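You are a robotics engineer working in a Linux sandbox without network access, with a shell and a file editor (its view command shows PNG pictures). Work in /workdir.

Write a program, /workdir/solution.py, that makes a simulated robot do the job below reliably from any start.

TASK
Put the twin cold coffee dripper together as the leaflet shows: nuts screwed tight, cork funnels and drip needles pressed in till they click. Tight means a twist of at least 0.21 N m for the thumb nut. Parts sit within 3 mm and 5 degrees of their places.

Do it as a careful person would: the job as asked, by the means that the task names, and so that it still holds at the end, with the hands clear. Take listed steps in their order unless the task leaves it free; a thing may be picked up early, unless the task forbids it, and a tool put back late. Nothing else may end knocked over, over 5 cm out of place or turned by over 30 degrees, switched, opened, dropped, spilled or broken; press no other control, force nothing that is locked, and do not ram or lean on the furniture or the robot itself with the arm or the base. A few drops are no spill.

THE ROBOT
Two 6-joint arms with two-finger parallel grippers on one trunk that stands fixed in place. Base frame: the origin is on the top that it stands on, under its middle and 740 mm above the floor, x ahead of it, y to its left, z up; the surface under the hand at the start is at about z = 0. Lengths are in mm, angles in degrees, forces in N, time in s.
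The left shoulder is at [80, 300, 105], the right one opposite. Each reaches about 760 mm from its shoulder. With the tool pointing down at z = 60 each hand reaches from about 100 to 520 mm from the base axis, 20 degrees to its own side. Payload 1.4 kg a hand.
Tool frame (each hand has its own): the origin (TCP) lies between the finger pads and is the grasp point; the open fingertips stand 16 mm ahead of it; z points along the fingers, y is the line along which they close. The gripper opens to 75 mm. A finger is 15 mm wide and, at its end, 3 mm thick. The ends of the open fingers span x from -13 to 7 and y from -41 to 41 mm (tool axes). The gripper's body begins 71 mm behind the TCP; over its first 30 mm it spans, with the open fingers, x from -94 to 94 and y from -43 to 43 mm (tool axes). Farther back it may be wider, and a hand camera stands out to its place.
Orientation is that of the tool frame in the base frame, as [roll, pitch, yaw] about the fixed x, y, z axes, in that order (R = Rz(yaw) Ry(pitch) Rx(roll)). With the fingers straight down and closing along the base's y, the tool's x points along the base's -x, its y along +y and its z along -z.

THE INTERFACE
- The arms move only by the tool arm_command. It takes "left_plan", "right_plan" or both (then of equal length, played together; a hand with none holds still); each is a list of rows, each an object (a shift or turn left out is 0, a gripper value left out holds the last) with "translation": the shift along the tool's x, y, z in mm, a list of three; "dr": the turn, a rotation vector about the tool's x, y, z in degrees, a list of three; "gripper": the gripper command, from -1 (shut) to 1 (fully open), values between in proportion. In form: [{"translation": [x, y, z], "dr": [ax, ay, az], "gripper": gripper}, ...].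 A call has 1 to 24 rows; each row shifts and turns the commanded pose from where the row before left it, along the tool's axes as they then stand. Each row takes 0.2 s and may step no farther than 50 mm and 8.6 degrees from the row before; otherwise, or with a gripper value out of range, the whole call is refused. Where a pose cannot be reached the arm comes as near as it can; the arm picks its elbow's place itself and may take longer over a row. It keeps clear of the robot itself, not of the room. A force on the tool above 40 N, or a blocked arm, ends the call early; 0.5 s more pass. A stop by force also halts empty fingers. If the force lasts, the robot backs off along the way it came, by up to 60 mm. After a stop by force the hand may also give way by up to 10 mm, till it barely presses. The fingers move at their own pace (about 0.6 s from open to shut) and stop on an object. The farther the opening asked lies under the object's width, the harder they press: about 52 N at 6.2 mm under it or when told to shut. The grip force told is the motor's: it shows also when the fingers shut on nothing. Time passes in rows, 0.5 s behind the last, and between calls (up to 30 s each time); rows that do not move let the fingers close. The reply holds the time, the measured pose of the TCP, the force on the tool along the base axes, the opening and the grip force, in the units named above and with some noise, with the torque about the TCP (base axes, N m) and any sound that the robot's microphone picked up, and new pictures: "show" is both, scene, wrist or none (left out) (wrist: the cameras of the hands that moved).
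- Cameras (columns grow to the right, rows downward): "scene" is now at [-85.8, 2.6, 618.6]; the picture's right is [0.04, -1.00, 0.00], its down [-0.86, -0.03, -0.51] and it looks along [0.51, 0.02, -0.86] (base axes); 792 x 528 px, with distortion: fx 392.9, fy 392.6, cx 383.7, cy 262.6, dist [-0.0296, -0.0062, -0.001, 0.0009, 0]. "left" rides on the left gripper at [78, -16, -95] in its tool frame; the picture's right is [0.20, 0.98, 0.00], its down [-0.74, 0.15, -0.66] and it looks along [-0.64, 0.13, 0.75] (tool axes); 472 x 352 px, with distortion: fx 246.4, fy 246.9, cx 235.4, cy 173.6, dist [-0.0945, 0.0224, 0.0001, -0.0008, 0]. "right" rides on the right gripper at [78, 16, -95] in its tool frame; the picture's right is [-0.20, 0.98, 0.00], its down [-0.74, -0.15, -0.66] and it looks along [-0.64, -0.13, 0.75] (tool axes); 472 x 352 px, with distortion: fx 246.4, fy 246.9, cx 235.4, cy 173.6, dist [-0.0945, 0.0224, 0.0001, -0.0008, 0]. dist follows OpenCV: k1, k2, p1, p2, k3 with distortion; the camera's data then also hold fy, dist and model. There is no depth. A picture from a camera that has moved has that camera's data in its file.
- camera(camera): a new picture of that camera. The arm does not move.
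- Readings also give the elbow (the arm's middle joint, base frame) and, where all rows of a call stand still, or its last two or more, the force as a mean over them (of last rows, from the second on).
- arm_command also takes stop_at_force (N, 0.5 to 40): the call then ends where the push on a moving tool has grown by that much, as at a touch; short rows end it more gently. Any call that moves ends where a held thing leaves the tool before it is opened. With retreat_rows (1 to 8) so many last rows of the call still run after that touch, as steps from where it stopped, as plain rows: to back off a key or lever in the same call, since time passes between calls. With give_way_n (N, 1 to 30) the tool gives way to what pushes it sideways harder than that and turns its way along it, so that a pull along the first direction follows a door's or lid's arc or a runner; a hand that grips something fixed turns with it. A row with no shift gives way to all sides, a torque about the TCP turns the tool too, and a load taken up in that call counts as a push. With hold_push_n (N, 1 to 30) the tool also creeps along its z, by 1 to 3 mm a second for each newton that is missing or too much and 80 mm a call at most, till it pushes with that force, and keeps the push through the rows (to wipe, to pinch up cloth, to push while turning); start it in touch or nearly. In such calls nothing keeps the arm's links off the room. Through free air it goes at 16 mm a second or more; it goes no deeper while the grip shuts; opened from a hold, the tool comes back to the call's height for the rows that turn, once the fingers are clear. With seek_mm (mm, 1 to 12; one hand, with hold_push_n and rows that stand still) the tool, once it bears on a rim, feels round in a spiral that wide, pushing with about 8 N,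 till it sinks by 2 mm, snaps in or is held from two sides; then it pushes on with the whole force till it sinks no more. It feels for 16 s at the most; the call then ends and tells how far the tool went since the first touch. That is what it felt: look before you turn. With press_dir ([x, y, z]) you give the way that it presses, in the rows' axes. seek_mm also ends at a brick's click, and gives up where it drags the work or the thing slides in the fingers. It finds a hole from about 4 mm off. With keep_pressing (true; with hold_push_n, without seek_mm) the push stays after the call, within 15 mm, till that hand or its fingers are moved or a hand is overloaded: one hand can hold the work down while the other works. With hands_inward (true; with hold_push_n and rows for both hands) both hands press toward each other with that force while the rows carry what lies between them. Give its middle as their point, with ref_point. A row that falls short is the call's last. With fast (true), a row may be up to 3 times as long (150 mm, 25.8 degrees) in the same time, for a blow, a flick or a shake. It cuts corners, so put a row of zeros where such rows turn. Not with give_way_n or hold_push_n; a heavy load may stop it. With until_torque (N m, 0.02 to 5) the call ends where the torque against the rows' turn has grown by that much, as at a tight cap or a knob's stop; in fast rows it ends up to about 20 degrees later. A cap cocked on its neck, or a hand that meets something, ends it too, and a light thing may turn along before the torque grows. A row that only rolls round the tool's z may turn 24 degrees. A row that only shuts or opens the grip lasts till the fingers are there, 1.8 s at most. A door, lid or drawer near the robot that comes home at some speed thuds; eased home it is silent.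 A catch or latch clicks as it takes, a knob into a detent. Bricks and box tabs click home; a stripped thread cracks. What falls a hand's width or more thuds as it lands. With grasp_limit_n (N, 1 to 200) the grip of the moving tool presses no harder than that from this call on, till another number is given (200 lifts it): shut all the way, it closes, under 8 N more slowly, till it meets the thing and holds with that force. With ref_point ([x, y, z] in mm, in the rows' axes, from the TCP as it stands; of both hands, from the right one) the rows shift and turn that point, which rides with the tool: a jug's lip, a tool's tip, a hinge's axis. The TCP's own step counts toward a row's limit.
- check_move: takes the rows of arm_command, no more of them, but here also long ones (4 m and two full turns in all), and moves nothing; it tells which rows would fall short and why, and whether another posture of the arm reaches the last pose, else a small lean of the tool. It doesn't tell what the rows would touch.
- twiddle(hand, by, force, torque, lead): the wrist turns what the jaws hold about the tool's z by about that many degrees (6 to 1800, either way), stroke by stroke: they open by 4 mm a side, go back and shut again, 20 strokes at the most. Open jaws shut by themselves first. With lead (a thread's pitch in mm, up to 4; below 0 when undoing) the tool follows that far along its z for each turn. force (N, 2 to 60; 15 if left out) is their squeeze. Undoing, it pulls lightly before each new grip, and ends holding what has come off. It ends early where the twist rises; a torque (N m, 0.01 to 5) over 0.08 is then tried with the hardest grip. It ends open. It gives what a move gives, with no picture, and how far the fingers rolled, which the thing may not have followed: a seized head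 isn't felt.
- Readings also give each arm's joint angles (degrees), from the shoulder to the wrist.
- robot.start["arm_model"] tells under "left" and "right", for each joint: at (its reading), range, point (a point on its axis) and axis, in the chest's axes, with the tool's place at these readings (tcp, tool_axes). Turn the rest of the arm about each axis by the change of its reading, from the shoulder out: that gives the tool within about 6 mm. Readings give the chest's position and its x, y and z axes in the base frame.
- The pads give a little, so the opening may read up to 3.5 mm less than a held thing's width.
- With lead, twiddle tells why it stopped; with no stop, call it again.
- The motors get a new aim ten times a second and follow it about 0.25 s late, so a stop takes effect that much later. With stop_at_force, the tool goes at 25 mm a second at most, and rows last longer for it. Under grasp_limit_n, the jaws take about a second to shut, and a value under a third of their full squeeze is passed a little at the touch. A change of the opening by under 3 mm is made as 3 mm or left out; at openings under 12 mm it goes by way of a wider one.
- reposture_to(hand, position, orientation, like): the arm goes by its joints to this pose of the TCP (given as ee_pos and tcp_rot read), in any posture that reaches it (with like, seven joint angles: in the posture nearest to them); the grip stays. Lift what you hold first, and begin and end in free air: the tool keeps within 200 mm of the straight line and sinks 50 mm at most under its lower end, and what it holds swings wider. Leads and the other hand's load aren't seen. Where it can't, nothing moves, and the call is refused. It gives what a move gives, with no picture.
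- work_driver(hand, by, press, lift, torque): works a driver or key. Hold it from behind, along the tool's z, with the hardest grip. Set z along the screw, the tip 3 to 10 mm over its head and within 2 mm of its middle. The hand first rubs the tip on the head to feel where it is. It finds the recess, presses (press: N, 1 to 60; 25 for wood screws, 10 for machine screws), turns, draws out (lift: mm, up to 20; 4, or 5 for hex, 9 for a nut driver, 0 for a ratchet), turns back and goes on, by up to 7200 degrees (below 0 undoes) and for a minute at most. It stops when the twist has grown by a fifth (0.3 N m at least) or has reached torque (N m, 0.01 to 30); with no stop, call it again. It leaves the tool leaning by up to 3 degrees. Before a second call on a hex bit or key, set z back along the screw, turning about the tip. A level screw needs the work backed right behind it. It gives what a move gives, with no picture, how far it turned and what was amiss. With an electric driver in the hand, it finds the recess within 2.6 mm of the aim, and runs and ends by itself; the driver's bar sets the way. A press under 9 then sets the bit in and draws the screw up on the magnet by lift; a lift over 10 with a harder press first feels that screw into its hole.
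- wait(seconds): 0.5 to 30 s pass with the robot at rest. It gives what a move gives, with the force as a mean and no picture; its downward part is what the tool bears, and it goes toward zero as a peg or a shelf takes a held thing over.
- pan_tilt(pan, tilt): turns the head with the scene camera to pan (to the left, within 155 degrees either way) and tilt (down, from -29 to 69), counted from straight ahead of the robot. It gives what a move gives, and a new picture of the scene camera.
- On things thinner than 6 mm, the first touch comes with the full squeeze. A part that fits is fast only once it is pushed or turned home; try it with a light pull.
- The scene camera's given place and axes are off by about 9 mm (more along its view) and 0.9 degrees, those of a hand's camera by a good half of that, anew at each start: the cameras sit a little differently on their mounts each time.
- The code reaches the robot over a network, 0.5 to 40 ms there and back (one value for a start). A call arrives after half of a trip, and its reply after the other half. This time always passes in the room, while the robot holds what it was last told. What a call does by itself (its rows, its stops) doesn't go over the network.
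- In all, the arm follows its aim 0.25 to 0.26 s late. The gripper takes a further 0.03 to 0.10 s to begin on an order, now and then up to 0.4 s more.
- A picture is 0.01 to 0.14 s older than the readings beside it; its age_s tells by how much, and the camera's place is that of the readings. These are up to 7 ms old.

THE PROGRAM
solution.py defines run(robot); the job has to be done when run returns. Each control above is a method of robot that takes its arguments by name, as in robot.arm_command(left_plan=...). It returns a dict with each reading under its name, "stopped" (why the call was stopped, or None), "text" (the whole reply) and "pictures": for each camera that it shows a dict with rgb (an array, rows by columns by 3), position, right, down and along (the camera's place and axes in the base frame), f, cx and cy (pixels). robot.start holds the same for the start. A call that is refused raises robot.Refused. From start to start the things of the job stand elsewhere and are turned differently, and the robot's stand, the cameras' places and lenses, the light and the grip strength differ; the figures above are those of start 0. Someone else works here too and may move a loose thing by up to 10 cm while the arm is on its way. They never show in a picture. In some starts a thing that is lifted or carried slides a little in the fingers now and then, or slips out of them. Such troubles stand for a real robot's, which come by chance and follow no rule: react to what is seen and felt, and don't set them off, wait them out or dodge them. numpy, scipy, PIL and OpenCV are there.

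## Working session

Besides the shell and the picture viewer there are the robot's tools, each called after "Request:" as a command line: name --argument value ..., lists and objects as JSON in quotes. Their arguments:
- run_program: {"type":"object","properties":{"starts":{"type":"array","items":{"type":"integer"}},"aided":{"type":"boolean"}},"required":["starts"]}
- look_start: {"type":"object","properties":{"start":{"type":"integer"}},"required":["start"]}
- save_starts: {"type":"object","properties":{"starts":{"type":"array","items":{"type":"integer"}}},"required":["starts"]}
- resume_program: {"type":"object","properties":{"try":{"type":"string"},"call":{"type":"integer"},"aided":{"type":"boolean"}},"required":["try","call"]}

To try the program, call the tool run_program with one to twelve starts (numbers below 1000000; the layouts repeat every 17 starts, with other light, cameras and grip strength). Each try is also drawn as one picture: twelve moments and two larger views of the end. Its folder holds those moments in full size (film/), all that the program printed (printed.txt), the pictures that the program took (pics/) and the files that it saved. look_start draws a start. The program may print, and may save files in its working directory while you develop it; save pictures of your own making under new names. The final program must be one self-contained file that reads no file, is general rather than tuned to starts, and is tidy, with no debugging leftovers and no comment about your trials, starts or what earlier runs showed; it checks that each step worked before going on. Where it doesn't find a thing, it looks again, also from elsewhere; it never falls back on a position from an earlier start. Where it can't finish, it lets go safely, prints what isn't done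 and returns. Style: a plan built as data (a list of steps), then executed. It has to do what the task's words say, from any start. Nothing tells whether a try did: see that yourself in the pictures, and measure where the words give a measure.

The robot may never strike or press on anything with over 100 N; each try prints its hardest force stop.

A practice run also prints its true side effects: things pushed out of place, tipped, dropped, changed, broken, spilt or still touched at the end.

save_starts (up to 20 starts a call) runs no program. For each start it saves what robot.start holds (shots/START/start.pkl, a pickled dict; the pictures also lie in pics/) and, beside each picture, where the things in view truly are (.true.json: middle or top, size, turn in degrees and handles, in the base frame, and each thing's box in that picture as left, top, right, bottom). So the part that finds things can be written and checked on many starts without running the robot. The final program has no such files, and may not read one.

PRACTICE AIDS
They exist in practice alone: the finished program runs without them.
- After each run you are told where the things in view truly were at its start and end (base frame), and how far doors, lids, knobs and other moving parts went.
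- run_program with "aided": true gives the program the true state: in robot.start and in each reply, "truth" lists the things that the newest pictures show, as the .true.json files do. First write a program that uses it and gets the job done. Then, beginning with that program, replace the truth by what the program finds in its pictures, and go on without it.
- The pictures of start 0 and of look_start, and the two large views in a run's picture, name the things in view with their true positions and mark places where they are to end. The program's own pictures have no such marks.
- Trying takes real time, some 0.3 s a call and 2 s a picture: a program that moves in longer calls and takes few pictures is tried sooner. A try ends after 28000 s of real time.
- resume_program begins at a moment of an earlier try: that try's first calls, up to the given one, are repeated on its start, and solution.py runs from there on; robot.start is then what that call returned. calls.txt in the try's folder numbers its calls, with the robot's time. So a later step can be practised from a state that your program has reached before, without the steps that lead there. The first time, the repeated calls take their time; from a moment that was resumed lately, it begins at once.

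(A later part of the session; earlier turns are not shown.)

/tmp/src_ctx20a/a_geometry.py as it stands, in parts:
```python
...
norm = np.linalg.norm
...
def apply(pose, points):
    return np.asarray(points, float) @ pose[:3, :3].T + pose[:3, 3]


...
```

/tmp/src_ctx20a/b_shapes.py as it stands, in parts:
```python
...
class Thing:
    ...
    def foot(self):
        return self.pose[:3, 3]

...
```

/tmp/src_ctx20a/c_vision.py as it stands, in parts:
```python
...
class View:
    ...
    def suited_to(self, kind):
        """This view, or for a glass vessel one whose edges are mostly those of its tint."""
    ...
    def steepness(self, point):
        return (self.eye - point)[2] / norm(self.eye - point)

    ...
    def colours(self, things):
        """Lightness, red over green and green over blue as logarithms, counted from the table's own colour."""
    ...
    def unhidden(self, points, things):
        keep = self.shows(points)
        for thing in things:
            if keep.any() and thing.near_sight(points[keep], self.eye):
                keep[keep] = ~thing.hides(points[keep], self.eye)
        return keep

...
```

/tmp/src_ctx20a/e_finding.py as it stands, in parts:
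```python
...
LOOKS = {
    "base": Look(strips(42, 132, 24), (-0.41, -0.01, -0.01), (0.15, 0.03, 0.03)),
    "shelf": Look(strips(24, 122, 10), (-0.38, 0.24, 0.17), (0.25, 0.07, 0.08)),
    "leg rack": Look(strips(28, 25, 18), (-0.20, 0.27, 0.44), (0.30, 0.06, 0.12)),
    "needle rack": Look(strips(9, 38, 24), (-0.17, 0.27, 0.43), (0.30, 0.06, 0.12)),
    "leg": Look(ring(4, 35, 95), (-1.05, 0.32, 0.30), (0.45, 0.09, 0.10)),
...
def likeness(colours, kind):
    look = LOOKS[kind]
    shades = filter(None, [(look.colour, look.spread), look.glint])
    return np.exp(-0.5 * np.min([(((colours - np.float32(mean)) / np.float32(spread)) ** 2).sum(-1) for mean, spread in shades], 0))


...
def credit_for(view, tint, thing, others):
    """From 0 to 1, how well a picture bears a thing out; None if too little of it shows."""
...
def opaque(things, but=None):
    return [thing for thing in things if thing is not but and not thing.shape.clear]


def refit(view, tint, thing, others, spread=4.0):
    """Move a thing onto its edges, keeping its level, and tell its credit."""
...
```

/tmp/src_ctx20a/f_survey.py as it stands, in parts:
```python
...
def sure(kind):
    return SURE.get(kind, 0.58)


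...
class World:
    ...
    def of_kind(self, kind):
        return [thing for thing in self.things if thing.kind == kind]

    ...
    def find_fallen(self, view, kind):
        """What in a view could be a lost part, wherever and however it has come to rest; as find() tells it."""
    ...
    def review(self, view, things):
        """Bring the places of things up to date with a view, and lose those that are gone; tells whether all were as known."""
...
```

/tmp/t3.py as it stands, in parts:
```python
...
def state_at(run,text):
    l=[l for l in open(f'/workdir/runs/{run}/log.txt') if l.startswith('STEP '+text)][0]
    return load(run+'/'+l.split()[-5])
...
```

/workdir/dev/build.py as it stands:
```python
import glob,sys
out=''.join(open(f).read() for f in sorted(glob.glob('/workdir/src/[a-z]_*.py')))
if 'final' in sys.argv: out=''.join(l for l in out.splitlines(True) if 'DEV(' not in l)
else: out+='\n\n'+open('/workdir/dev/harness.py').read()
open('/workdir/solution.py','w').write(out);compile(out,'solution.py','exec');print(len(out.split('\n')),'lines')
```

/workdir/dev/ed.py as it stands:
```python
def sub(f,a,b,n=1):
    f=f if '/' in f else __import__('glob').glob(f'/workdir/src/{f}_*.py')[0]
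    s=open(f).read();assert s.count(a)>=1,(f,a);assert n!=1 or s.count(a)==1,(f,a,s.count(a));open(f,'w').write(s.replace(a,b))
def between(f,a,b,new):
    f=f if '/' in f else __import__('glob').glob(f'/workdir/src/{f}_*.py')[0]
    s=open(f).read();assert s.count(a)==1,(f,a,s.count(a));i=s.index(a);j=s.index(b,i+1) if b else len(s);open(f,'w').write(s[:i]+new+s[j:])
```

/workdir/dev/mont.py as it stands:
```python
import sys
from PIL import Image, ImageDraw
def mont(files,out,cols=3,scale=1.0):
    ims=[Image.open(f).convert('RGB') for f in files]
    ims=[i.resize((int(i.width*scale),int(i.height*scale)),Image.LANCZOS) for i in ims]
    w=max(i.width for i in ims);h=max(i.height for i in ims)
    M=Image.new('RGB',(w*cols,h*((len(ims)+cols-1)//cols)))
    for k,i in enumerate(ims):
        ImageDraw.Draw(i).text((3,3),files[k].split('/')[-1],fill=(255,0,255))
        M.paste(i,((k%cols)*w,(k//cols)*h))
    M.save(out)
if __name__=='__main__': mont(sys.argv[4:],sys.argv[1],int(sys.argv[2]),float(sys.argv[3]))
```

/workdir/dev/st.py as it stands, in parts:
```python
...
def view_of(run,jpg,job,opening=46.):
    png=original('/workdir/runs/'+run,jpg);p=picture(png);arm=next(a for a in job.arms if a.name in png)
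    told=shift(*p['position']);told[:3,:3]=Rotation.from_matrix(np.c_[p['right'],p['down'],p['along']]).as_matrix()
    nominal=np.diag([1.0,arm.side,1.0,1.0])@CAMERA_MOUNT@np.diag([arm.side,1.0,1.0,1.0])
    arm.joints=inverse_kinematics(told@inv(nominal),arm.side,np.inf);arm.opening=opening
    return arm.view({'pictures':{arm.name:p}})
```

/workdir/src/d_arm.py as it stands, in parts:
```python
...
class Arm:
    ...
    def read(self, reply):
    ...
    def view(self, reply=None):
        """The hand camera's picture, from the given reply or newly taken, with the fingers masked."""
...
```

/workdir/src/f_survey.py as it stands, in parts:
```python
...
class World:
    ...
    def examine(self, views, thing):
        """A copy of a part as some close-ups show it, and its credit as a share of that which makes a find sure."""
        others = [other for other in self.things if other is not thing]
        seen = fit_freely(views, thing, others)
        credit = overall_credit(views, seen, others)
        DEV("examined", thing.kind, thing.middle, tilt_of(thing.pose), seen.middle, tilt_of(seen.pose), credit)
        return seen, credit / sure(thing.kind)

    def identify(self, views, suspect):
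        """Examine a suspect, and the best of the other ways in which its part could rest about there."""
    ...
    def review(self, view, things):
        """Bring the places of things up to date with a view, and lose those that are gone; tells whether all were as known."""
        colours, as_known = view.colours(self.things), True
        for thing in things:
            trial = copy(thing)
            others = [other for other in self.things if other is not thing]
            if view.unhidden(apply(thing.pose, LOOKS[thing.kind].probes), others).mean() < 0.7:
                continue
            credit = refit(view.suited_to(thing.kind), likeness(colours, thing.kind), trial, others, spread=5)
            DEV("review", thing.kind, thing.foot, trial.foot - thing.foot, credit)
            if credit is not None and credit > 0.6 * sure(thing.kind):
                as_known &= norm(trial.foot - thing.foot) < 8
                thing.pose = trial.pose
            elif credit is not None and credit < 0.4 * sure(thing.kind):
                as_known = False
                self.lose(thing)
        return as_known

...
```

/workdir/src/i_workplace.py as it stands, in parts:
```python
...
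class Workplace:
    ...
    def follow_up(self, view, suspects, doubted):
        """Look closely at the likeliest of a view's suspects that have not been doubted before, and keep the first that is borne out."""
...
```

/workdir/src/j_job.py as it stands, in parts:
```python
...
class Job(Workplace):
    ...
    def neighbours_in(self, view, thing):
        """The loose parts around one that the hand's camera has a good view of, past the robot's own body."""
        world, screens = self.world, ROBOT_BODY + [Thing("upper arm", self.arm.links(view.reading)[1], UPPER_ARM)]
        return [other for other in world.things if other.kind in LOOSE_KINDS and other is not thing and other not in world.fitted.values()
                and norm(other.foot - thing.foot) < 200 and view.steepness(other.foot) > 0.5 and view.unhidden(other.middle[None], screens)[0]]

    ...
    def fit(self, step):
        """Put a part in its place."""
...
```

```bash
cd /workdir/runs; python3 ../dev/mont.py /tmp/m.png 3 0.55 069_start200/v058_approach.jpg 069_start200/v065_approach.jpg 069_start208/v017_look.jpg $(ls 069_start203/v20[2-3]_approach.jpg 069_start203/v20[3-4]_look.jpg 2>/dev/null) 069_start206/v016_approach.jpg; ls 069_start203/v20*; grep -A8 "lost flask" 069_start208/log.txt | head -3;  grep -E "^(examined|take flask)" 069_start208/log.txt | head -8 | cut -c1-120
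```

```text
069_start203/v200_inhand.jpg
069_start203/v201_inhand.jpg
069_start203/v202_approach.jpg
069_start203/v203_look.jpg
069_start203/v204_changes.jpg
069_start203/v205_changes.jpg
069_start203/v206_changes.jpg
069_start203/v207_search.jpg
069_start203/v208_identify.jpg
069_start203/v209_identify.jpg
lost flask [275.71 278.95  -0.  ]
   pic v017_look.jpg
  #40 arm_command left t=129.5 real=2.3 rows=7 F=[0.2, 0.9, -2.4] w=75.1 
take flask [ 165.76 -207.62   -0.  ] left 53.67 22.0 -70.0 to [369.21 -21.81  19.  ] 0.0
take flask [272.83 276.51  -0.  ] left 52.89 30.0 20.0 to [ 369.   -121.81   19.  ] 0.0
examined flask [275.42 202.86  36.  ] 0.0 [273.58 203.47  33.72] 0.0 0.48
examined flask [272.42 202.86  36.  ] 180.0 [274.19 203.09  39.59] 180.0 0.51
examined flask [272.42 202.86  36.  ] 0.0 [273.93 203.5   33.53] 0.0 0.49
examined flask [281.42 208.86  27.  ] 90.0 [288.58 206.69   8.96] 91.6 0.05
take flask [273.58 203.47  -2.28] left 54.35 30.0 -30.0 to [ 369.   -121.81   19.  ] 0.0
examined filter [ 666.24 -360.76   30.  ] 0.0 [ 668.94 -363.14   27.35] 0.0 0.75
```

View /tmp/m.png

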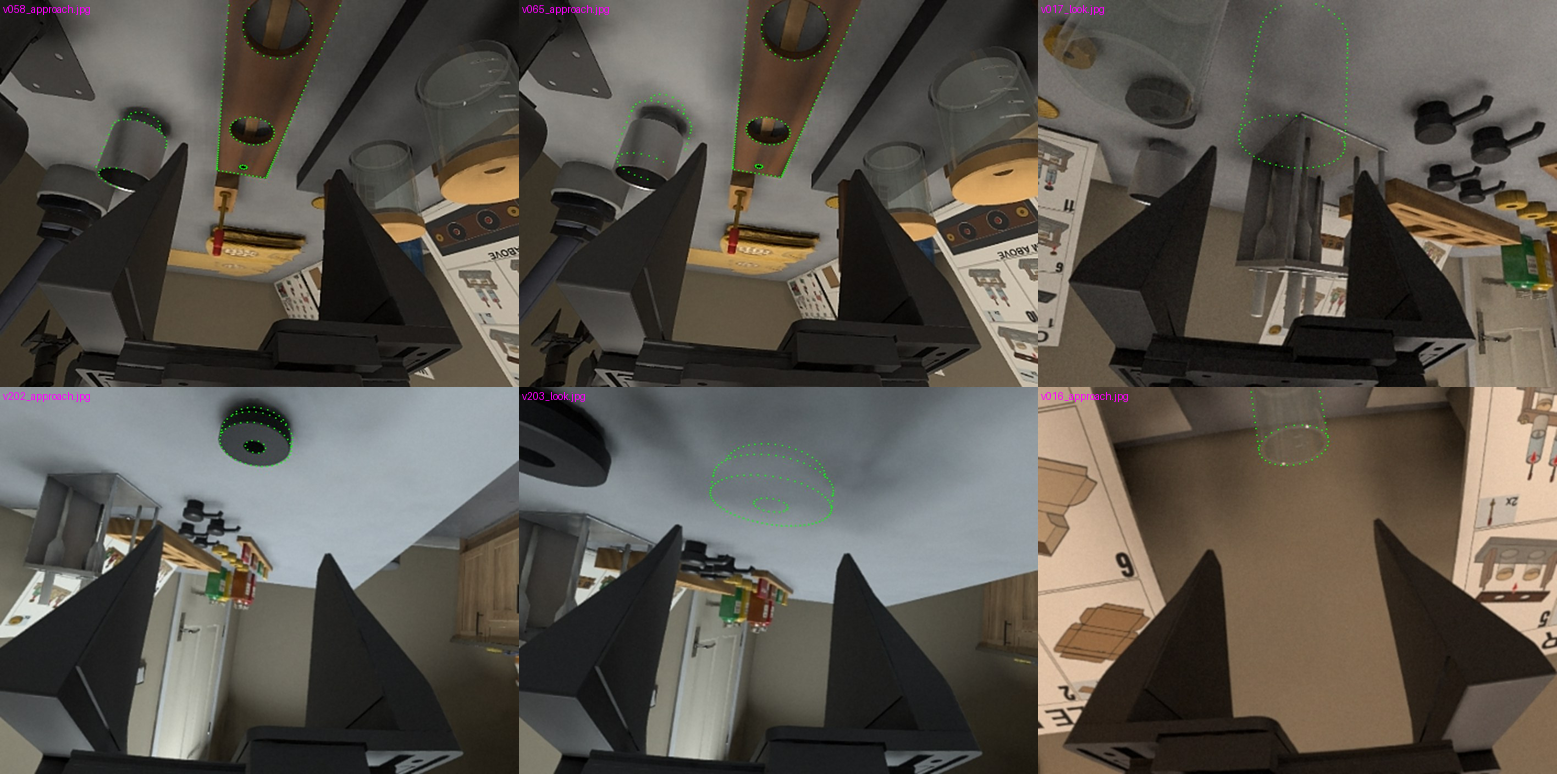

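```bash
cd /workdir; export OMP_NUM_THREADS=1 OPENBLAS_NUM_THREADS=1; cat > /tmp/u4.py <<'E'
import sys; sys.argv=['x','y']
exec(open('/tmp/t3.py').read())
job,step=state_at('069_start200','fit the shelf');w=job.world
for jpg in ('v058_approach.jpg','v065_approach.jpg'):
    v=view_of('069_start200',jpg,job,75.)
    th=min(w.of_kind('cup'),key=lambda t:norm(t.foot[:2]-[133,179]));others=[o for o in w.things if o is not th]
    tint=likeness(v.colours(w.things),'cup')
    print(credit_for(v.suited_to('cup'),tint,th,opaque(others)),v.steepness(th.foot))
    for sp in (2,3,4,5):
        t=copy(th);c=refit(v.suited_to('cup'),tint,t,others,sp);print(sp,c,t.foot-th.foot)
E
python3 /tmp/u4.py; sed -n '/^def align/,$p' src/c_vision.py; grep -h "^review" runs/06[69]_*/log.txt 2>/dev/null | wc -l
```

```text
0.5353970251959866 0.5554835530735761
2 0.5934818686538222 [-0.28 -1.46 -0.  ]
3 0.5968366326458513 [-0.3  -1.46 -0.  ]
4 0.5983350171143439 [-0.31 -1.46 -0.  ]
5 0.2369542896025213 [ 9.56 23.52  0.  ]
0.46534856775691263 0.5552366912099498
2 0.620078603921206 [-1.13 -1.73 -0.  ]
3 0.6277651585634028 [-1.17 -1.74 -0.  ]
4 0.6316076479648131 [-1.19 -1.73 -0.  ]
5 0.2968320989438955 [ 8.8  24.15  0.  ]
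def align(views, things, others, frame, spread, reaches=(3, 2, 1.5, 1.5), search=False, caution=0.0):
    """Move things together onto their edges. The spread is that of shifts and turns in a frame; the step made there is returned."""
    poses, spread = [thing.pose for thing in things], np.asarray(spread, float)

    def assign(step):
        for thing, pose in zip(things, poses):
            thing.pose = frame @ nudge(step) @ inv(frame) @ pose

    start = best_step(views, things, others, frame, spread, caution) if search else None
    return adjust([(view, thing) for view in views for thing in things], others, assign, np.maximum(spread, 1e-3), reaches, start)
488
```

```bash
cd /workdir; export OMP_NUM_THREADS=1 OPENBLAS_NUM_THREADS=1; python3 - <<'E'
exec(open('/workdir/dev/ed.py').read())
sub('f','''            trial = copy(thing)
            others = [other for other in self.things if other is not thing]
            if view.unhidden(apply(thing.pose, LOOKS[thing.kind].probes), others).mean() < 0.7:
                continue
            credit = refit(view.suited_to(thing.kind), likeness(colours, thing.kind), trial, others, spread=5)
''','''            others = [other for other in self.things if other is not thing]
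            if view.unhidden(apply(thing.pose, LOOKS[thing.kind].probes), others).mean() < 0.7:
                continue
            suited, tint = view.suited_to(thing.kind), likeness(colours, thing.kind)
            fits = [(refit(suited, tint, trial, others, spread), trial) for trial, spread in ((copy(thing), 4), (copy(thing), 5))]  # near, and far
            credit, trial = max(fits, key=lambda fit: fit[0] or 0.0)
''')
E
python3 dev/build.py; cat > /tmp/u4.py <<'E'
import sys; sys.argv=['x','y']
exec(open('/tmp/t3.py').read())
def DEV(*a): print(*a) if a[0] not in('view','truth','free','stance') else 0
job,step=state_at('069_start200','fit the shelf');w=job.world
v=view_of('069_start200','v058_approach.jpg',job,75.);job.arms.sort(key=lambda a:a.name)
sh=w.of_kind('shelf')[0];print(w.review(v,[sh]+job.neighbours_in(v,sh)))
# follow_up with the search view alone
job,step=state_at('069_start209','fit the right nut');w=job.world
v=view_of('069_start209','v087_search.jpg',job,75.);w.lost_at=np.array([219,423,80.]);w.hints=[]
job.close_ups=lambda t:[];n=len(w.things)
job.follow_up(v,[(c/sure('nut'),t) for c,t in w.find_fallen(v,'nut')[:1]],[]);print(len(w.things)-n,w.things[-1].foot)
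E
python3 /tmp/u4.py; cat dev/conf.txt
```

```text
2833 lines
review shelf [241.02 272.38  12.  ] [-0.17  0.34  0.  ] 0.7190984579615787
review cup [132.83 179.05   0.  ] [-0.31 -1.46 -0.  ] 0.5983350171143439
True
examined nut [189.49 382.17   8.  ] 0.0 [189.43 382.13   7.75] 0.0 0.9108854995162302
examined nut [189.49 382.17   8.  ] 0.0 [189.43 382.13   7.75] 0.0 0.9108854996513445
examined nut [192.49 382.17  20.  ] 0.0 [192.45 384.24  19.44] 0.0 0.8532050733694245
examined nut [198.49 373.17   8.  ] 0.0 [189.53 382.08   7.89] 0.0 0.9097800053249547
1 [189.43 382.13  -0.25]
{'drop':['cup','flask','nut','tank','lid','cork','filter'],'share':0.27}
```

Request:
run_program --starts '[201,205,206,207,209,210,211,212,213,214]' --aided true

```text
start 201: the program ran to its end; ended at 1212 s after 584 calls; force stops 0; side effects: none; picture: runs/070_start201/film.png
truly, at the start (base frame, mm): dripper shelf middle [245.0, 270.0, 17.0], turned -90.0 degrees; dripper leg middle [490.0, 320.0, 76.0], turned -90.0 degrees; coffee flask middle [321.0, 595.0, 36.0], turned 24.0 degrees; grounds cup middle [472.0, 596.0, 34.0], turned 162.0 degrees; mesh filter middle [253.0, 502.0, 30.0], turned 87.0 degrees; water tank middle [588.0, 541.0, 48.0], turned 108.0 degrees; tank lid middle [409.0, 469.0, 8.0], turned 70.0 degrees; dripper leg middle [490.0, 220.0, 76.0], turned -90.0 degrees; coffee flask middle [364.0, 56.0, 36.0], turned 1.0 degrees; grounds cup middle [343.0, -46.0, 34.0], turned -60.0 degrees; mesh filter middle [489.0, 141.0, 30.0], turned -91.0 degrees; water tank middle [451.0, 63.0, 48.0], turned -82.0 degrees; tank lid middle [149.0, -10.0, 8.0], turned 108.0 degrees; cork funnel middle [75.0, 496.0, 8.0], turned -133.0 degrees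; thumb nut middle [308.0, 456.0, 8.0], turned 174.0 degrees; drip needle middle [230.0, 83.0, 52.0], turned 90.0 degrees
truly, at the end (base frame, mm): dripper shelf middle [371.0, 270.0, 131.0], turned -90.0 degrees; dripper leg middle [370.0, 385.0, 80.0], turned -90.0 degrees; coffee flask middle [371.0, 221.0, 55.0], turned -46.0 degrees; grounds cup middle [372.0, 221.0, 152.0], turned 50.0 degrees; water tank middle [372.0, 220.0, 226.0], turned 110.0 degrees; tank lid middle [372.0, 220.0, 275.0], turned 72.0 degrees; dripper leg middle [370.0, 155.0, 80.0], turned -90.0 degrees; coffee flask middle [371.0, 320.0, 55.0], turned 31.0 degrees; grounds cup middle [371.0, 320.0, 152.0], turned 10.0 degrees; water tank middle [371.0, 320.0, 226.0], turned 97.0 degrees; tank lid middle [371.0, 320.0, 275.0], turned 168.0 degrees; cork funnel middle [371.0, 320.0, 92.0], turned 147.0 degrees; thumb nut middle [370.0, 385.0, 144.0], turned 152.0 degrees; drip needle middle [371.0, 320.0, 256.0], turned 151.0 degrees; cork funnel middle [371.0, 221.0, 92.0], turned -102.0 degrees; thumb nut middle [370.0, 155.0, 144.0], turned -14.0 degrees

start 205: the program ran to its end; ended at 1339 s after 632 calls; force stops 0; side effects: none; picture: runs/070_start205/film.png
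truly, at the start (base frame, mm): dripper shelf middle [245.0, 70.0, 17.0], turned -90.0 degrees; dripper leg middle [490.0, 120.0, 76.0], turned -90.0 degrees; coffee flask middle [147.0, 184.0, 36.0], turned -118.0 degrees; grounds cup middle [475.0, 242.0, 34.0], turned -118.0 degrees; mesh filter middle [391.0, 309.0, 30.0], turned 91.0 degrees; water tank middle [492.0, 355.0, 48.0], turned 171.0 degrees; dripper leg middle [490.0, 20.0, 76.0], turned -90.0 degrees; coffee flask middle [131.0, -148.0, 36.0], turned -85.0 degrees; grounds cup middle [316.0, -143.0, 34.0], turned -120.0 degrees; mesh filter middle [425.0, -168.0, 30.0], turned -16.0 degrees; water tank middle [473.0, -77.0, 48.0], turned -8.0 degrees; tank lid middle [291.0, -237.0, 8.0], turned -163.0 degrees; cork funnel middle [284.0, 276.0, 8.0], turned 101.0 degrees; thumb nut middle [199.0, 304.0, 8.0], turned 66.0 degrees; drip needle middle [230.0, -117.0, 52.0], turned 90.0 degrees; cork funnel middle [619.0, -220.0, 8.0], turned -66.0 degrees
truly, at the end (base frame, mm): dripper shelf middle [371.0, 69.0, 131.0], turned -90.0 degrees; dripper leg middle [371.0, 185.0, 80.0], turned -90.0 degrees; coffee flask middle [371.0, 21.0, 55.0], turned -138.0 degrees; grounds cup middle [371.0, 19.0, 152.0], turned -148.0 degrees; mesh filter middle [372.0, 119.0, 170.0], turned 53.0 degrees; water tank middle [492.0, 355.0, 48.0], turned 171.0 degrees; tank lid middle [249.0, 461.0, 8.0], turned 173.0 degrees; dripper leg middle [370.0, -45.0, 80.0], turned -91.0 degrees; coffee flask middle [371.0, 120.0, 55.0], turned -36.0 degrees; grounds cup middle [370.0, 119.0, 152.0], turned -82.0 degrees; mesh filter middle [426.0, 294.0, 30.0], turned 33.0 degrees; water tank middle [473.0, -77.0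, 48.0], turned -8.0 degrees; tank lid middle [291.0, -237.0, 8.0], turned -163.0 degrees; cork funnel middle [371.0, 120.0, 92.0], turned 72.0 degrees; thumb nut middle [371.0, 185.0, 144.0], turned 13.0 degrees; drip needle middle [230.0, -117.0, 52.0], turned 90.0 degrees
Stopped, because the filter has slid in the fingers. Not done: fit the left filter, fit the right filter, fit the left tank, fit the right tank, fit the left needle, press the left needle, fit the right needle, press the right needle, fit the left lid, fit the right lid.

start 206: the program ran to its end; ended at 1234 s after 416 calls; force stops 0; side effects: none; picture: runs/070_start206/film.png
truly, at the start (base frame, mm): dripper shelf middle [245.0, 70.0, 17.0], turned -90.0 degrees; dripper leg middle [490.0, 120.0, 76.0], turned -90.0 degrees; coffee flask middle [132.0, 145.0, 36.0], turned 112.0 degrees; grounds cup middle [560.0, 452.0, 34.0], turned -27.0 degrees; mesh filter middle [481.0, 207.0, 30.0], turned 110.0 degrees; water tank middle [289.0, 406.0, 48.0], turned -1.0 degrees; tank lid middle [273.0, 300.0, 8.0], turned -64.0 degrees; dripper leg middle [490.0, 20.0, 76.0], turned -90.0 degrees; coffee flask middle [673.0, -226.0, 36.0], turned 113.0 degrees; grounds cup middle [480.0, -226.0, 34.0], turned 100.0 degrees; mesh filter middle [576.0, -207.0, 30.0], turned 156.0 degrees; water tank middle [334.0, -258.0, 48.0], turned -173.0 degrees; tank lid middle [372.0, -126.0, 8.0], turned 105.0 degrees; cork funnel middle [166.0, 247.0, 8.0], turned -10.0 degrees; thumb nut middle [455.0, 301.0, 8.0], turned -140.0 degrees; drip needle middle [230.0, -117.0, 52.0], turned 90.0 degrees
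truly, at the end (base frame, mm): dripper shelf middle [370.0, 70.0, 131.0], turned -89.0 degrees; dripper leg middle [370.0, 185.0, 80.0], turned -90.0 degrees; coffee flask middle [371.0, 120.0, 55.0], turned 112.0 degrees; grounds cup middle [560.0, 452.0, 34.0], turned -27.0 degrees; water tank middle [289.0, 406.0, 48.0], turned -1.0 degrees; tank lid middle [273.0, 300.0, 8.0], turned -64.0 degrees; dripper leg middle [370.0, -45.0, 80.0], turned -91.0 degrees; coffee flask middle [370.0, 20.0, 55.0], turned 153.0 degrees; grounds cup middle [381.0, -201.0, 27.0], turned -172.0 degrees; mesh filter middle [576.0, -207.0, 30.0], turned 156.0 degrees; water tank middle [334.0, -258.0, 48.0], turned -173.0 degrees; tank lid middle [372.0, -126.0, 8.0], turned 105.0 degrees; cork funnel middle [370.0, 20.0, 92.0], turned 16.0 degrees; thumb nut middle [370.0, -45.0, 144.0], turned 149.0 degrees; drip needle middle [230.0, -117.0, 52.0], turned 90.0 degrees; cork funnel middle [371.0, 120.0, 92.0], turned -19.0 degrees
Stopped, because neither hand can get at the cup where it seems to be. Not done: fit the left cup, fit the right cup, fit the left filter, fit the right filter, fit the left tank, fit the right tank, fit the left needle, press the left needle, fit the right needle, press the right needle, fit the left lid, fit the right lid.

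start 207: the program ran to its end; ended at 1292 s after 583 calls; force stops 0; side effects: none; picture: runs/070_start207/film.png
truly, at the start (base frame, mm): dripper shelf middle [245.0, 270.0, 17.0], turned -90.0 degrees; dripper leg middle [490.0, 320.0, 76.0], turned -90.0 degrees; coffee flask middle [464.0, 511.0, 36.0], turned -108.0 degrees; grounds cup middle [537.0, 651.0, 34.0], turned 123.0 degrees; mesh filter middle [361.0, 496.0, 30.0], turned 90.0 degrees; water tank middle [549.0, 530.0, 48.0], turned 88.0 degrees; tank lid middle [484.0, 407.0, 8.0], turned -155.0 degrees; dripper leg middle [490.0, 220.0, 76.0], turned -90.0 degrees; coffee flask middle [314.0, -58.0, 36.0], turned 2.0 degrees; grounds cup middle [407.0, -22.0, 34.0], turned -90.0 degrees; mesh filter middle [141.0, -57.0, 30.0], turned 78.0 degrees; water tank middle [485.0, 17.0, 48.0], turned 166.0 degrees; tank lid middle [610.0, -41.0, 8.0], turned 166.0 degrees; cork funnel middle [193.0, 475.0, 8.0], turned 160.0 degrees; drip needle middle [230.0, 83.0, 52.0], turned 90.0 degrees; cork funnel middle [392.0, 58.0, 8.0], turned 76.0 degrees
truly, at the end (base frame, mm): dripper shelf middle [370.0, 269.0, 131.0], turned -90.0 degrees; dripper leg middle [370.0, 385.0, 80.0], turned -90.0 degrees; coffee flask middle [371.0, 321.0, 55.0], turned -138.0 degrees; grounds cup middle [371.0, 218.0, 152.0], turned 83.0 degrees; water tank middle [371.0, 218.0, 226.0], turned 111.0 degrees; tank lid middle [372.0, 319.0, 275.0], turned -86.0 degrees; dripper leg middle [370.0, 155.0, 80.0], turned -91.0 degrees; coffee flask middle [371.0, 220.0, 55.0], turned 82.0 degrees; grounds cup middle [371.0, 319.0, 152.0], turned -57.0 degrees; water tank middle [372.0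, 319.0, 226.0], turned -163.0 degrees; tank lid middle [371.0, 218.0, 275.0], turned 168.0 degrees; cork funnel middle [371.0, 321.0, 92.0], turned 100.0 degrees; thumb nut middle [370.0, 155.0, 144.0], turned -126.0 degrees; drip needle middle [372.0, 319.0, 256.0], turned 133.0 degrees; cork funnel middle [371.0, 220.0, 92.0], turned -3.0 degrees; thumb nut middle [370.0, 385.0, 144.0], turned -116.0 degrees

start 209: the program ran to its end; ended at 1318 s after 630 calls; force stops 0; side effects: none; picture: runs/070_start209/film.png
truly, at the start (base frame, mm): dripper shelf middle [245.0, 270.0, 17.0], turned -90.0 degrees; dripper leg middle [490.0, 320.0, 76.0], turned -90.0 degrees; coffee flask middle [131.0, 473.0, 36.0], turned -120.0 degrees; grounds cup middle [317.0, 470.0, 34.0], turned 31.0 degrees; mesh filter middle [567.0, 651.0, 30.0], turned -126.0 degrees; water tank middle [486.0, 585.0, 48.0], turned -97.0 degrees; tank lid middle [406.0, 470.0, 8.0], turned -89.0 degrees; dripper leg middle [490.0, 220.0, 76.0], turned -90.0 degrees; coffee flask middle [359.0, -44.0, 36.0], turned 30.0 degrees; grounds cup middle [387.0, 54.0, 34.0], turned 128.0 degrees; mesh filter middle [299.0, 46.0, 30.0], turned -25.0 degrees; water tank middle [588.0, -4.0, 48.0], turned -177.0 degrees; tank lid middle [480.0, 44.0, 8.0], turned 106.0 degrees; cork funnel middle [275.0, 566.0, 8.0], turned -76.0 degrees; thumb nut middle [489.0, 483.0, 8.0], turned 27.0 degrees; drip needle middle [230.0, 83.0, 52.0], turned 90.0 degrees
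truly, at the end (base frame, mm): dripper shelf middle [370.0, 269.0, 131.0], turned -90.0 degrees; dripper leg middle [370.0, 385.0, 80.0], turned -90.0 degrees; coffee flask middle [370.0, 321.0, 55.0], turned -150.0 degrees; grounds cup middle [370.0, 320.0, 152.0], turned 51.0 degrees; water tank middle [371.0, 319.0, 226.0], turned -169.0 degrees; tank lid middle [370.0, 218.0, 275.0], turned -69.0 degrees; dripper leg middle [370.0, 155.0, 80.0], turned -91.0 degrees; coffee flask middle [371.0, 220.0, 55.0], turned 21.0 degrees; grounds cup middle [371.0, 219.0, 152.0], turned 166.0 degrees; water tank middle [371.0, 218.0, 226.0], turned 161.0 degrees; tank lid middle [370.0, 319.0, 275.0], turned 125.0 degrees; cork funnel middle [370.0, 321.0, 92.0], turned 25.0 degrees; thumb nut middle [370.0, 155.0, 144.0], turned -6.0 degrees; drip needle middle [371.0, 319.0, 256.0], turned 127.0 degrees; cork funnel middle [371.0, 220.0, 92.0], turned 97.0 degrees; thumb nut middle [370.0, 385.0, 144.0], turned -110.0 degrees

start 210: the program ran to its end; ended at 1374 s after 658 calls; force stops 0; side effects: none; picture: runs/070_start210/film.png
truly, at the start (base frame, mm): dripper shelf middle [245.0, -230.0, 17.0], turned -90.0 degrees; dripper leg middle [490.0, -180.0, 76.0], turned -90.0 degrees; coffee flask middle [292.0, 150.0, 36.0], turned -19.0 degrees; grounds cup middle [287.0, 54.0, 34.0], turned 3.0 degrees; mesh filter middle [122.0, -179.0, 30.0], turned -45.0 degrees; water tank middle [461.0, 97.0, 48.0], turned 34.0 degrees; tank lid middle [436.0, -18.0, 8.0], turned 61.0 degrees; dripper leg middle [490.0, -280.0, 76.0], turned -90.0 degrees; coffee flask middle [103.0, -520.0, 36.0], turned 21.0 degrees; grounds cup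 middle [463.0, -528.0, 34.0], turned 37.0 degrees; mesh filter middle [488.0, -447.0, 30.0], turned 82.0 degrees; water tank middle [633.0, -538.0, 48.0], turned -132.0 degrees; tank lid middle [487.0, -371.0, 8.0], turned 97.0 degrees; cork funnel middle [145.0, 115.0, 8.0], turned -126.0 degrees; thumb nut middle [157.0, -28.0, 8.0], turned 179.0 degrees; drip needle middle [230.0, -417.0, 52.0], turned 90.0 degrees
truly, at the end (base frame, mm): dripper shelf middle [370.0, -229.0, 131.0], turned -89.0 degrees; dripper leg middle [370.0, -345.0, 80.0], turned -91.0 degrees; coffee flask middle [370.0, -279.0, 55.0], turned -62.0 degrees; grounds cup middle [371.0, -280.0, 152.0], turned -56.0 degrees; mesh filter middle [372.0, -280.0, 170.0], turned -84.0 degrees; water tank middle [371.0, -179.0, 226.0], turned -36.0 degrees; tank lid middle [372.0, -179.0, 275.0], turned 101.0 degrees; dripper leg middle [370.0, -115.0, 80.0], turned -91.0 degrees; coffee flask middle [371.0, -180.0, 55.0], turned -109.0 degrees; grounds cup middle [370.0, -179.0, 152.0], turned 88.0 degrees; mesh filter middle [371.0, -181.0, 170.0], turned 112.0 degrees; water tank middle [371.0, -279.0, 226.0], turned -133.0 degrees; tank lid middle [371.0, -279.0, 275.0], turned 67.0 degrees; cork funnel middle [371.0, -180.0, 92.0], turned 160.0 degrees; thumb nut middle [370.0, -115.0, 144.0], turned 117.0 degrees; drip needle middle [371.0, -279.0, 256.0], turned 148.0 degrees

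start 211: the program ran to its end; ended at 2095 s after 700 calls; force stops 0; side effects: none; picture: runs/070_start211/film.png
truly, at the start (base frame, mm): dripper shelf middle [245.0, 170.0, 17.0], turned -90.0 degrees; dripper leg middle [490.0, 220.0, 76.0], turned -90.0 degrees; coffee flask middle [111.0, 459.0, 36.0], turned 148.0 degrees; grounds cup middle [402.0, 452.0, 34.0], turned -92.0 degrees; mesh filter middle [487.0, 507.0, 30.0], turned 83.0 degrees; water tank middle [610.0, 484.0, 48.0], turned 108.0 degrees; tank lid middle [248.0, 519.0, 8.0], turned -70.0 degrees; dripper leg middle [490.0, 120.0, 76.0], turned -90.0 degrees; coffee flask middle [310.0, -138.0, 36.0], turned 141.0 degrees; grounds cup middle [160.0, -147.0, 34.0], turned 167.0 degrees; mesh filter middle [467.0, -51.0, 30.0], turned 96.0 degrees; water tank middle [540.0, -157.0, 48.0], turned 34.0 degrees; tank lid middle [475.0, 33.0, 8.0], turned 93.0 degrees; cork funnel middle [363.0, 374.0, 8.0], turned 101.0 degrees; thumb nut middle [157.0, 307.0, 8.0], turned 148.0 degrees; drip needle middle [230.0, -17.0, 52.0], turned 90.0 degrees
truly, at the end (base frame, mm): dripper shelf middle [371.0, 170.0, 131.0], turned -90.0 degrees; dripper leg middle [370.0, 55.0, 80.0], turned -90.0 degrees; coffee flask middle [370.0, 221.0, 55.0], turned 29.0 degrees; grounds cup middle [370.0, 220.0, 152.0], turned -141.0 degrees; water tank middle [370.0, 220.0, 226.0], turned 109.0 degrees; tank lid middle [371.0, 220.0, 275.0], turned -139.0 degrees; dripper leg middle [370.0, 285.0, 80.0], turned -90.0 degrees; coffee flask middle [370.0, 121.0, 55.0], turned -159.0 degrees; grounds cup middle [372.0, 120.0, 152.0], turned -133.0 degrees; water tank middle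 [372.0, 120.0, 226.0], turned 65.0 degrees; tank lid middle [373.0, 120.0, 275.0], turned -5.0 degrees; cork funnel middle [370.0, 221.0, 92.0], turned 102.0 degrees; thumb nut middle [370.0, 55.0, 144.0], turned 21.0 degrees; drip needle middle [370.0, 220.0, 256.0], turned 150.0 degrees; cork funnel middle [370.0, 121.0, 92.0], turned -53.0 degrees; thumb nut middle [370.0, 285.0, 144.0], turned -48.0 degrees

start 212: the program ran to its end; ended at 1155 s after 548 calls; force stops 0; side effects: none; picture: runs/070_start212/film.png
truly, at the start (base frame, mm): dripper shelf middle [245.0, 70.0, 17.0], turned -90.0 degrees; dripper leg middle [490.0, 120.0, 76.0], turned -90.0 degrees; coffee flask middle [494.0, 335.0, 36.0], turned -150.0 degrees; grounds cup middle [478.0, 220.0, 34.0], turned -31.0 degrees; water tank middle [340.0, 349.0, 48.0], turned -116.0 degrees; tank lid middle [607.0, 354.0, 8.0], turned -65.0 degrees; dripper leg middle [490.0, 20.0, 76.0], turned -90.0 degrees; coffee flask middle [320.0, -175.0, 36.0], turned -175.0 degrees; grounds cup middle [159.0, 2.0, 34.0], turned -91.0 degrees; mesh filter middle [625.0, -208.0, 30.0], turned 83.0 degrees; water tank middle [73.0, -97.0, 48.0], turned 117.0 degrees; tank lid middle [445.0, -148.0, 8.0], turned 92.0 degrees; thumb nut middle [66.0, 131.0, 8.0], turned -29.0 degrees; drip needle middle [230.0, -117.0, 52.0], turned 90.0 degrees; cork funnel middle [488.0, -245.0, 8.0], turned 125.0 degrees; thumb nut middle [172.0, 68.0, 8.0], turned -61.0 degrees
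truly, at the end (base frame, mm): dripper shelf middle [370.0, 69.0, 131.0], turned -90.0 degrees; dripper leg middle [370.0, 185.0, 80.0], turned -90.0 degrees; coffee flask middle [371.0, 119.0, 55.0], turned 161.0 degrees; grounds cup middle [371.0, 20.0, 152.0], turned -53.0 degrees; water tank middle [371.0, 119.0, 226.0], turned -175.0 degrees; tank lid middle [371.0, 20.0, 275.0], turned -85.0 degrees; dripper leg middle [370.0, -45.0, 80.0], turned -90.0 degrees; coffee flask middle [371.0, 20.0, 55.0], turned -176.0 degrees; grounds cup middle [370.0, 119.0, 152.0], turned -121.0 degrees; water tank middle [371.0, 21.0, 226.0], turned -123.0 degrees; tank lid middle [370.0, 119.0, 275.0], turned 73.0 degrees; cork funnel middle [371.0, 119.0, 92.0], turned -104.0 degrees; thumb nut middle [370.0, -45.0, 144.0], turned 178.0 degrees; drip needle middle [371.0, 119.0, 256.0], turned 131.0 degrees; cork funnel middle [371.0, 20.0, 92.0], turned 144.0 degrees; thumb nut middle [370.0, 185.0, 144.0], turned -14.0 degrees

start 213: the program ran to its end; ended at 1523 s after 648 calls; force stops 0; side effects: none; picture: runs/070_start213/film.png
truly, at the start (base frame, mm): dripper shelf middle [245.0, 270.0, 17.0], turned -90.0 degrees; dripper leg middle [490.0, 320.0, 76.0], turned -90.0 degrees; coffee flask middle [485.0, 500.0, 36.0], turned -78.0 degrees; grounds cup middle [130.0, 560.0, 34.0], turned 94.0 degrees; mesh filter middle [490.0, 402.0, 30.0], turned 72.0 degrees; water tank middle [337.0, 571.0, 48.0], turned -70.0 degrees; tank lid middle [628.0, 606.0, 8.0], turned -56.0 degrees; dripper leg middle [490.0, 220.0, 76.0], turned -90.0 degrees; coffee flask middle [313.0, 47.0, 36.0], turned 12.0 degrees; grounds cup middle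 [587.0, 3.0, 34.0], turned -97.0 degrees; mesh filter middle [472.0, 146.0, 30.0], turned 153.0 degrees; water tank middle [494.0, -27.0, 48.0], turned -59.0 degrees; tank lid middle [464.0, 66.0, 8.0], turned 7.0 degrees; cork funnel middle [325.0, 473.0, 8.0], turned 128.0 degrees; thumb nut middle [218.0, 483.0, 8.0], turned -111.0 degrees; drip needle middle [230.0, 83.0, 52.0], turned 90.0 degrees
truly, at the end (base frame, mm): dripper shelf middle [370.0, 269.0, 131.0], turned -89.0 degrees; dripper leg middle [370.0, 385.0, 80.0], turned -91.0 degrees; coffee flask middle [371.0, 220.0, 55.0], turned -121.0 degrees; grounds cup middle [370.0, 320.0, 152.0], turned 107.0 degrees; water tank middle [371.0, 320.0, 226.0], turned -110.0 degrees; tank lid middle [371.0, 218.0, 275.0], turned -107.0 degrees; dripper leg middle [370.0, 155.0, 80.0], turned -90.0 degrees; coffee flask middle [371.0, 321.0, 55.0], turned 62.0 degrees; grounds cup middle [371.0, 219.0, 152.0], turned -95.0 degrees; water tank middle [371.0, 219.0, 226.0], turned -28.0 degrees; tank lid middle [372.0, 320.0, 275.0], turned 27.0 degrees; cork funnel middle [371.0, 321.0, 92.0], turned 179.0 degrees; thumb nut middle [370.0, 385.0, 144.0], turned -168.0 degrees; drip needle middle [371.0, 320.0, 256.0], turned 132.0 degrees; cork funnel middle [371.0, 220.0, 92.0], turned 18.0 degrees; thumb nut middle [370.0, 155.0, 144.0], turned -152.0 degrees

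start 214: the program ran to its end; ended at 1324 s after 610 calls; force stops 0; side effects: none; picture: runs/070_start214/film.png
truly, at the start (base frame, mm): dripper shelf middle [245.0, 20.0, 17.0], turned -90.0 degrees; dripper leg middle [490.0, 70.0, 76.0], turned -90.0 degrees; coffee flask middle [260.0, 315.0, 36.0], turned -119.0 degrees; grounds cup middle [348.0, 271.0, 34.0], turned -67.0 degrees; mesh filter middle [131.0, 164.0, 30.0], turned -144.0 degrees; water tank middle [609.0, 327.0, 48.0], turned -33.0 degrees; tank lid middle [491.0, 266.0, 8.0], turned 89.0 degrees; dripper leg middle [490.0, -30.0, 76.0], turned -90.0 degrees; coffee flask middle [292.0, -273.0, 36.0], turned 155.0 degrees; grounds cup middle [382.0, -276.0, 34.0], turned 5.0 degrees; mesh filter middle [165.0, -211.0, 30.0], turned -17.0 degrees; water tank middle [498.0, -263.0, 48.0], turned 155.0 degrees; tank lid middle [639.0, -257.0, 8.0], turned -95.0 degrees; cork funnel middle [151.0, -7.0, 8.0], turned 86.0 degrees; thumb nut middle [186.0, 318.0, 8.0], turned -141.0 degrees; drip needle middle [230.0, -167.0, 52.0], turned 90.0 degrees
truly, at the end (base frame, mm): dripper shelf middle [370.0, 20.0, 131.0], turned -90.0 degrees; dripper leg middle [370.0, 135.0, 80.0], turned -90.0 degrees; coffee flask middle [371.0, 70.0, 55.0], turned -180.0 degrees; grounds cup middle [369.0, -30.0, 152.0], turned -106.0 degrees; water tank middle [369.0, -30.0, 226.0], turned -93.0 degrees; tank lid middle [369.0, 69.0, 275.0], turned 49.0 degrees; dripper leg middle [370.0, -95.0, 80.0], turned -91.0 degrees; coffee flask middle [370.0, -29.0, 55.0], turned -175.0 degrees; grounds cup middle [369.0, 69.0, 152.0], turned 74.0 degrees; water tank middle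 [369.0, 69.0, 226.0], turned -158.0 degrees; tank lid middle [369.0, -30.0, 275.0], turned -65.0 degrees; cork funnel middle [371.0, 70.0, 92.0], turned 35.0 degrees; thumb nut middle [370.0, -95.0, 144.0], turned 104.0 degrees; drip needle middle [369.0, 69.0, 256.0], turned 120.0 degrees; cork funnel middle [370.0, -29.0, 92.0], turned -149.0 degrees; thumb nut middle [370.0, 135.0, 144.0], turned -81.0 degrees
```

```bash
cd /workdir; for d in runs/070_*; do echo == $d; grep -E '^(NOTE|TROUBLE|CRASH|SLID)' $d/log.txt | cut -c1-130; grep ^END $d/log.txt; done
```

```text
== runs/070_start201
NOTE dropped tank [369.81 323.76 205.46] None
TROUBLE fit the left tank dropped for practice
END sim 1211.7 real 2106 cpu 115 rss 359
== runs/070_start205
NOTE dropped filter [364.31 130.34 201.02] None
TROUBLE fit the left filter dropped for practice
SLID [-3.45 -6.93  1.02] 14.18
TROUBLE fit the left filter the filter has slid in the fingers
SLID [-6.25  3.89  1.05] 9.02
TROUBLE fit the left filter the filter has slid in the fingers
SLID [-7.93  4.48  1.99] 16.1
TROUBLE fit the left filter the filter has slid in the fingers
SLID [-6.3   3.75  1.17] 16.76
TROUBLE fit the left filter the filter has slid in the fingers
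SLID [-7.31  4.52  0.51] 23.18
TROUBLE fit the left filter the filter has slid in the fingers
SLID [-8.13  4.91  1.33] 31.71
TROUBLE fit the left filter the filter has slid in the fingers
SLID [-10.81   6.56   1.59] 31.42
TROUBLE fit the left filter the filter has slid in the fingers
END sim 1338.9 real 2467 cpu 126 rss 365
== runs/070_start206
NOTE dropped cork [  91.21 -137.13   95.96] None
TROUBLE fit the left cork dropped for practice
NOTE dropped cup [345.41  18.69 202.2 ] None
TROUBLE fit the left cup dropped for practice
TROUBLE fit the left cup neither hand can get at the cup where it seems to be
TROUBLE fit the left cup neither hand can get at the cup where it seems to be
TROUBLE fit the left cup neither hand can get at the cup where it seems to be
TROUBLE fit the left cup neither hand can get at the cup where it seems to be
TROUBLE fit the left cup neither hand can get at the cup where it seems to be
TROUBLE fit the left cup neither hand can get at the cup where it seems to be
TROUBLE fit the left cup neither hand can get at the cup where it seems to be
END sim 1234.1 real 2020 cpu 317 rss 354
== runs/070_start207
NOTE dropped nut [ 72.91 533.84  53.97] None
TROUBLE fit the left nut dropped for practice
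TROUBLE fit the left nut the left arm was stopped in row 5 (left hand): the held thing left the tool; the commanded pose is now th
TROUBLE fit the left cup the left arm was stopped in row 14 (left hand): the held thing left the tool; the commanded pose is now t
SLID [-1.28 -2.96 -6.43] 50.06
NOTE dropped lid [585.72 -31.83  46.21] None
TROUBLE fit the left lid dropped for practice
END sim 1291.9 real 2104 cpu 152 rss 332
== runs/070_start209
SLID [ 1.84 -0.39  2.81] 9.23
TROUBLE fit the left cork the cork has slid in the fingers
NOTE dropped cork [285.22 577.9   82.61] None
TROUBLE fit the left cork dropped for practice
NOTE dropped nut [225.22 430.07  66.82] None
TROUBLE fit the left nut dropped for practice
SLID [-0.17  0.06 -0.1 ] 11.91
END sim 1317.9 real 2200 cpu 133 rss 333
== runs/070_start210
NOTE dropped flask [  53.04 -467.2   105.56] None
TROUBLE fit the left flask dropped for practice
TROUBLE fit the left flask the right arm fell short
SLID [3.91 0.25 0.23] 14.67
TROUBLE fit the right flask the flask has slid in the fingers
TROUBLE fit the right needle the right arm fell short
END sim 1373.8 real 2368 cpu 162 rss 333
== runs/070_start211
NOTE dropped cork [117.47  21.41  80.18] None
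TROUBLE fit the left cork dropped for practice
TROUBLE fit the right cup neither hand can get at the cup where it seems to be
TROUBLE fit the right cup neither hand can get at the cup where it seems to be
TROUBLE fit the right cup neither hand can get at the cup where it seems to be
TROUBLE fit the right cup neither hand can get at the cup where it seems to be
TROUBLE fit the right cup neither hand can get at the cup where it seems to be
TROUBLE fit the right cup neither hand can get at the cup where it seems to be
END sim 2095.1 real 3345 cpu 601 rss 391
== runs/070_start212
END sim 1155.4 real 1909 cpu 81 rss 331
== runs/070_start213
NOTE dropped flask [447.45 486.13 109.21] None
TROUBLE fit the left flask dropped for practice
NOTE dropped nut [100.28 415.59  38.29] None
TROUBLE fit the right nut dropped for practice
NOTE dropped cup [107.04 516.36 106.93] None
TROUBLE fit the left cup dropped for practice
END sim 1523.0 real 2548 cpu 239 rss 423
== runs/070_start214
NOTE dropped nut [459.64 159.44  96.27] None
TROUBLE fit the left nut dropped for practice
NOTE dropped lid [ 568.48 -289.86   93.68] None
TROUBLE fit the right lid dropped for practice
END sim 1324.4 real 2189 cpu 115 rss 334
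```

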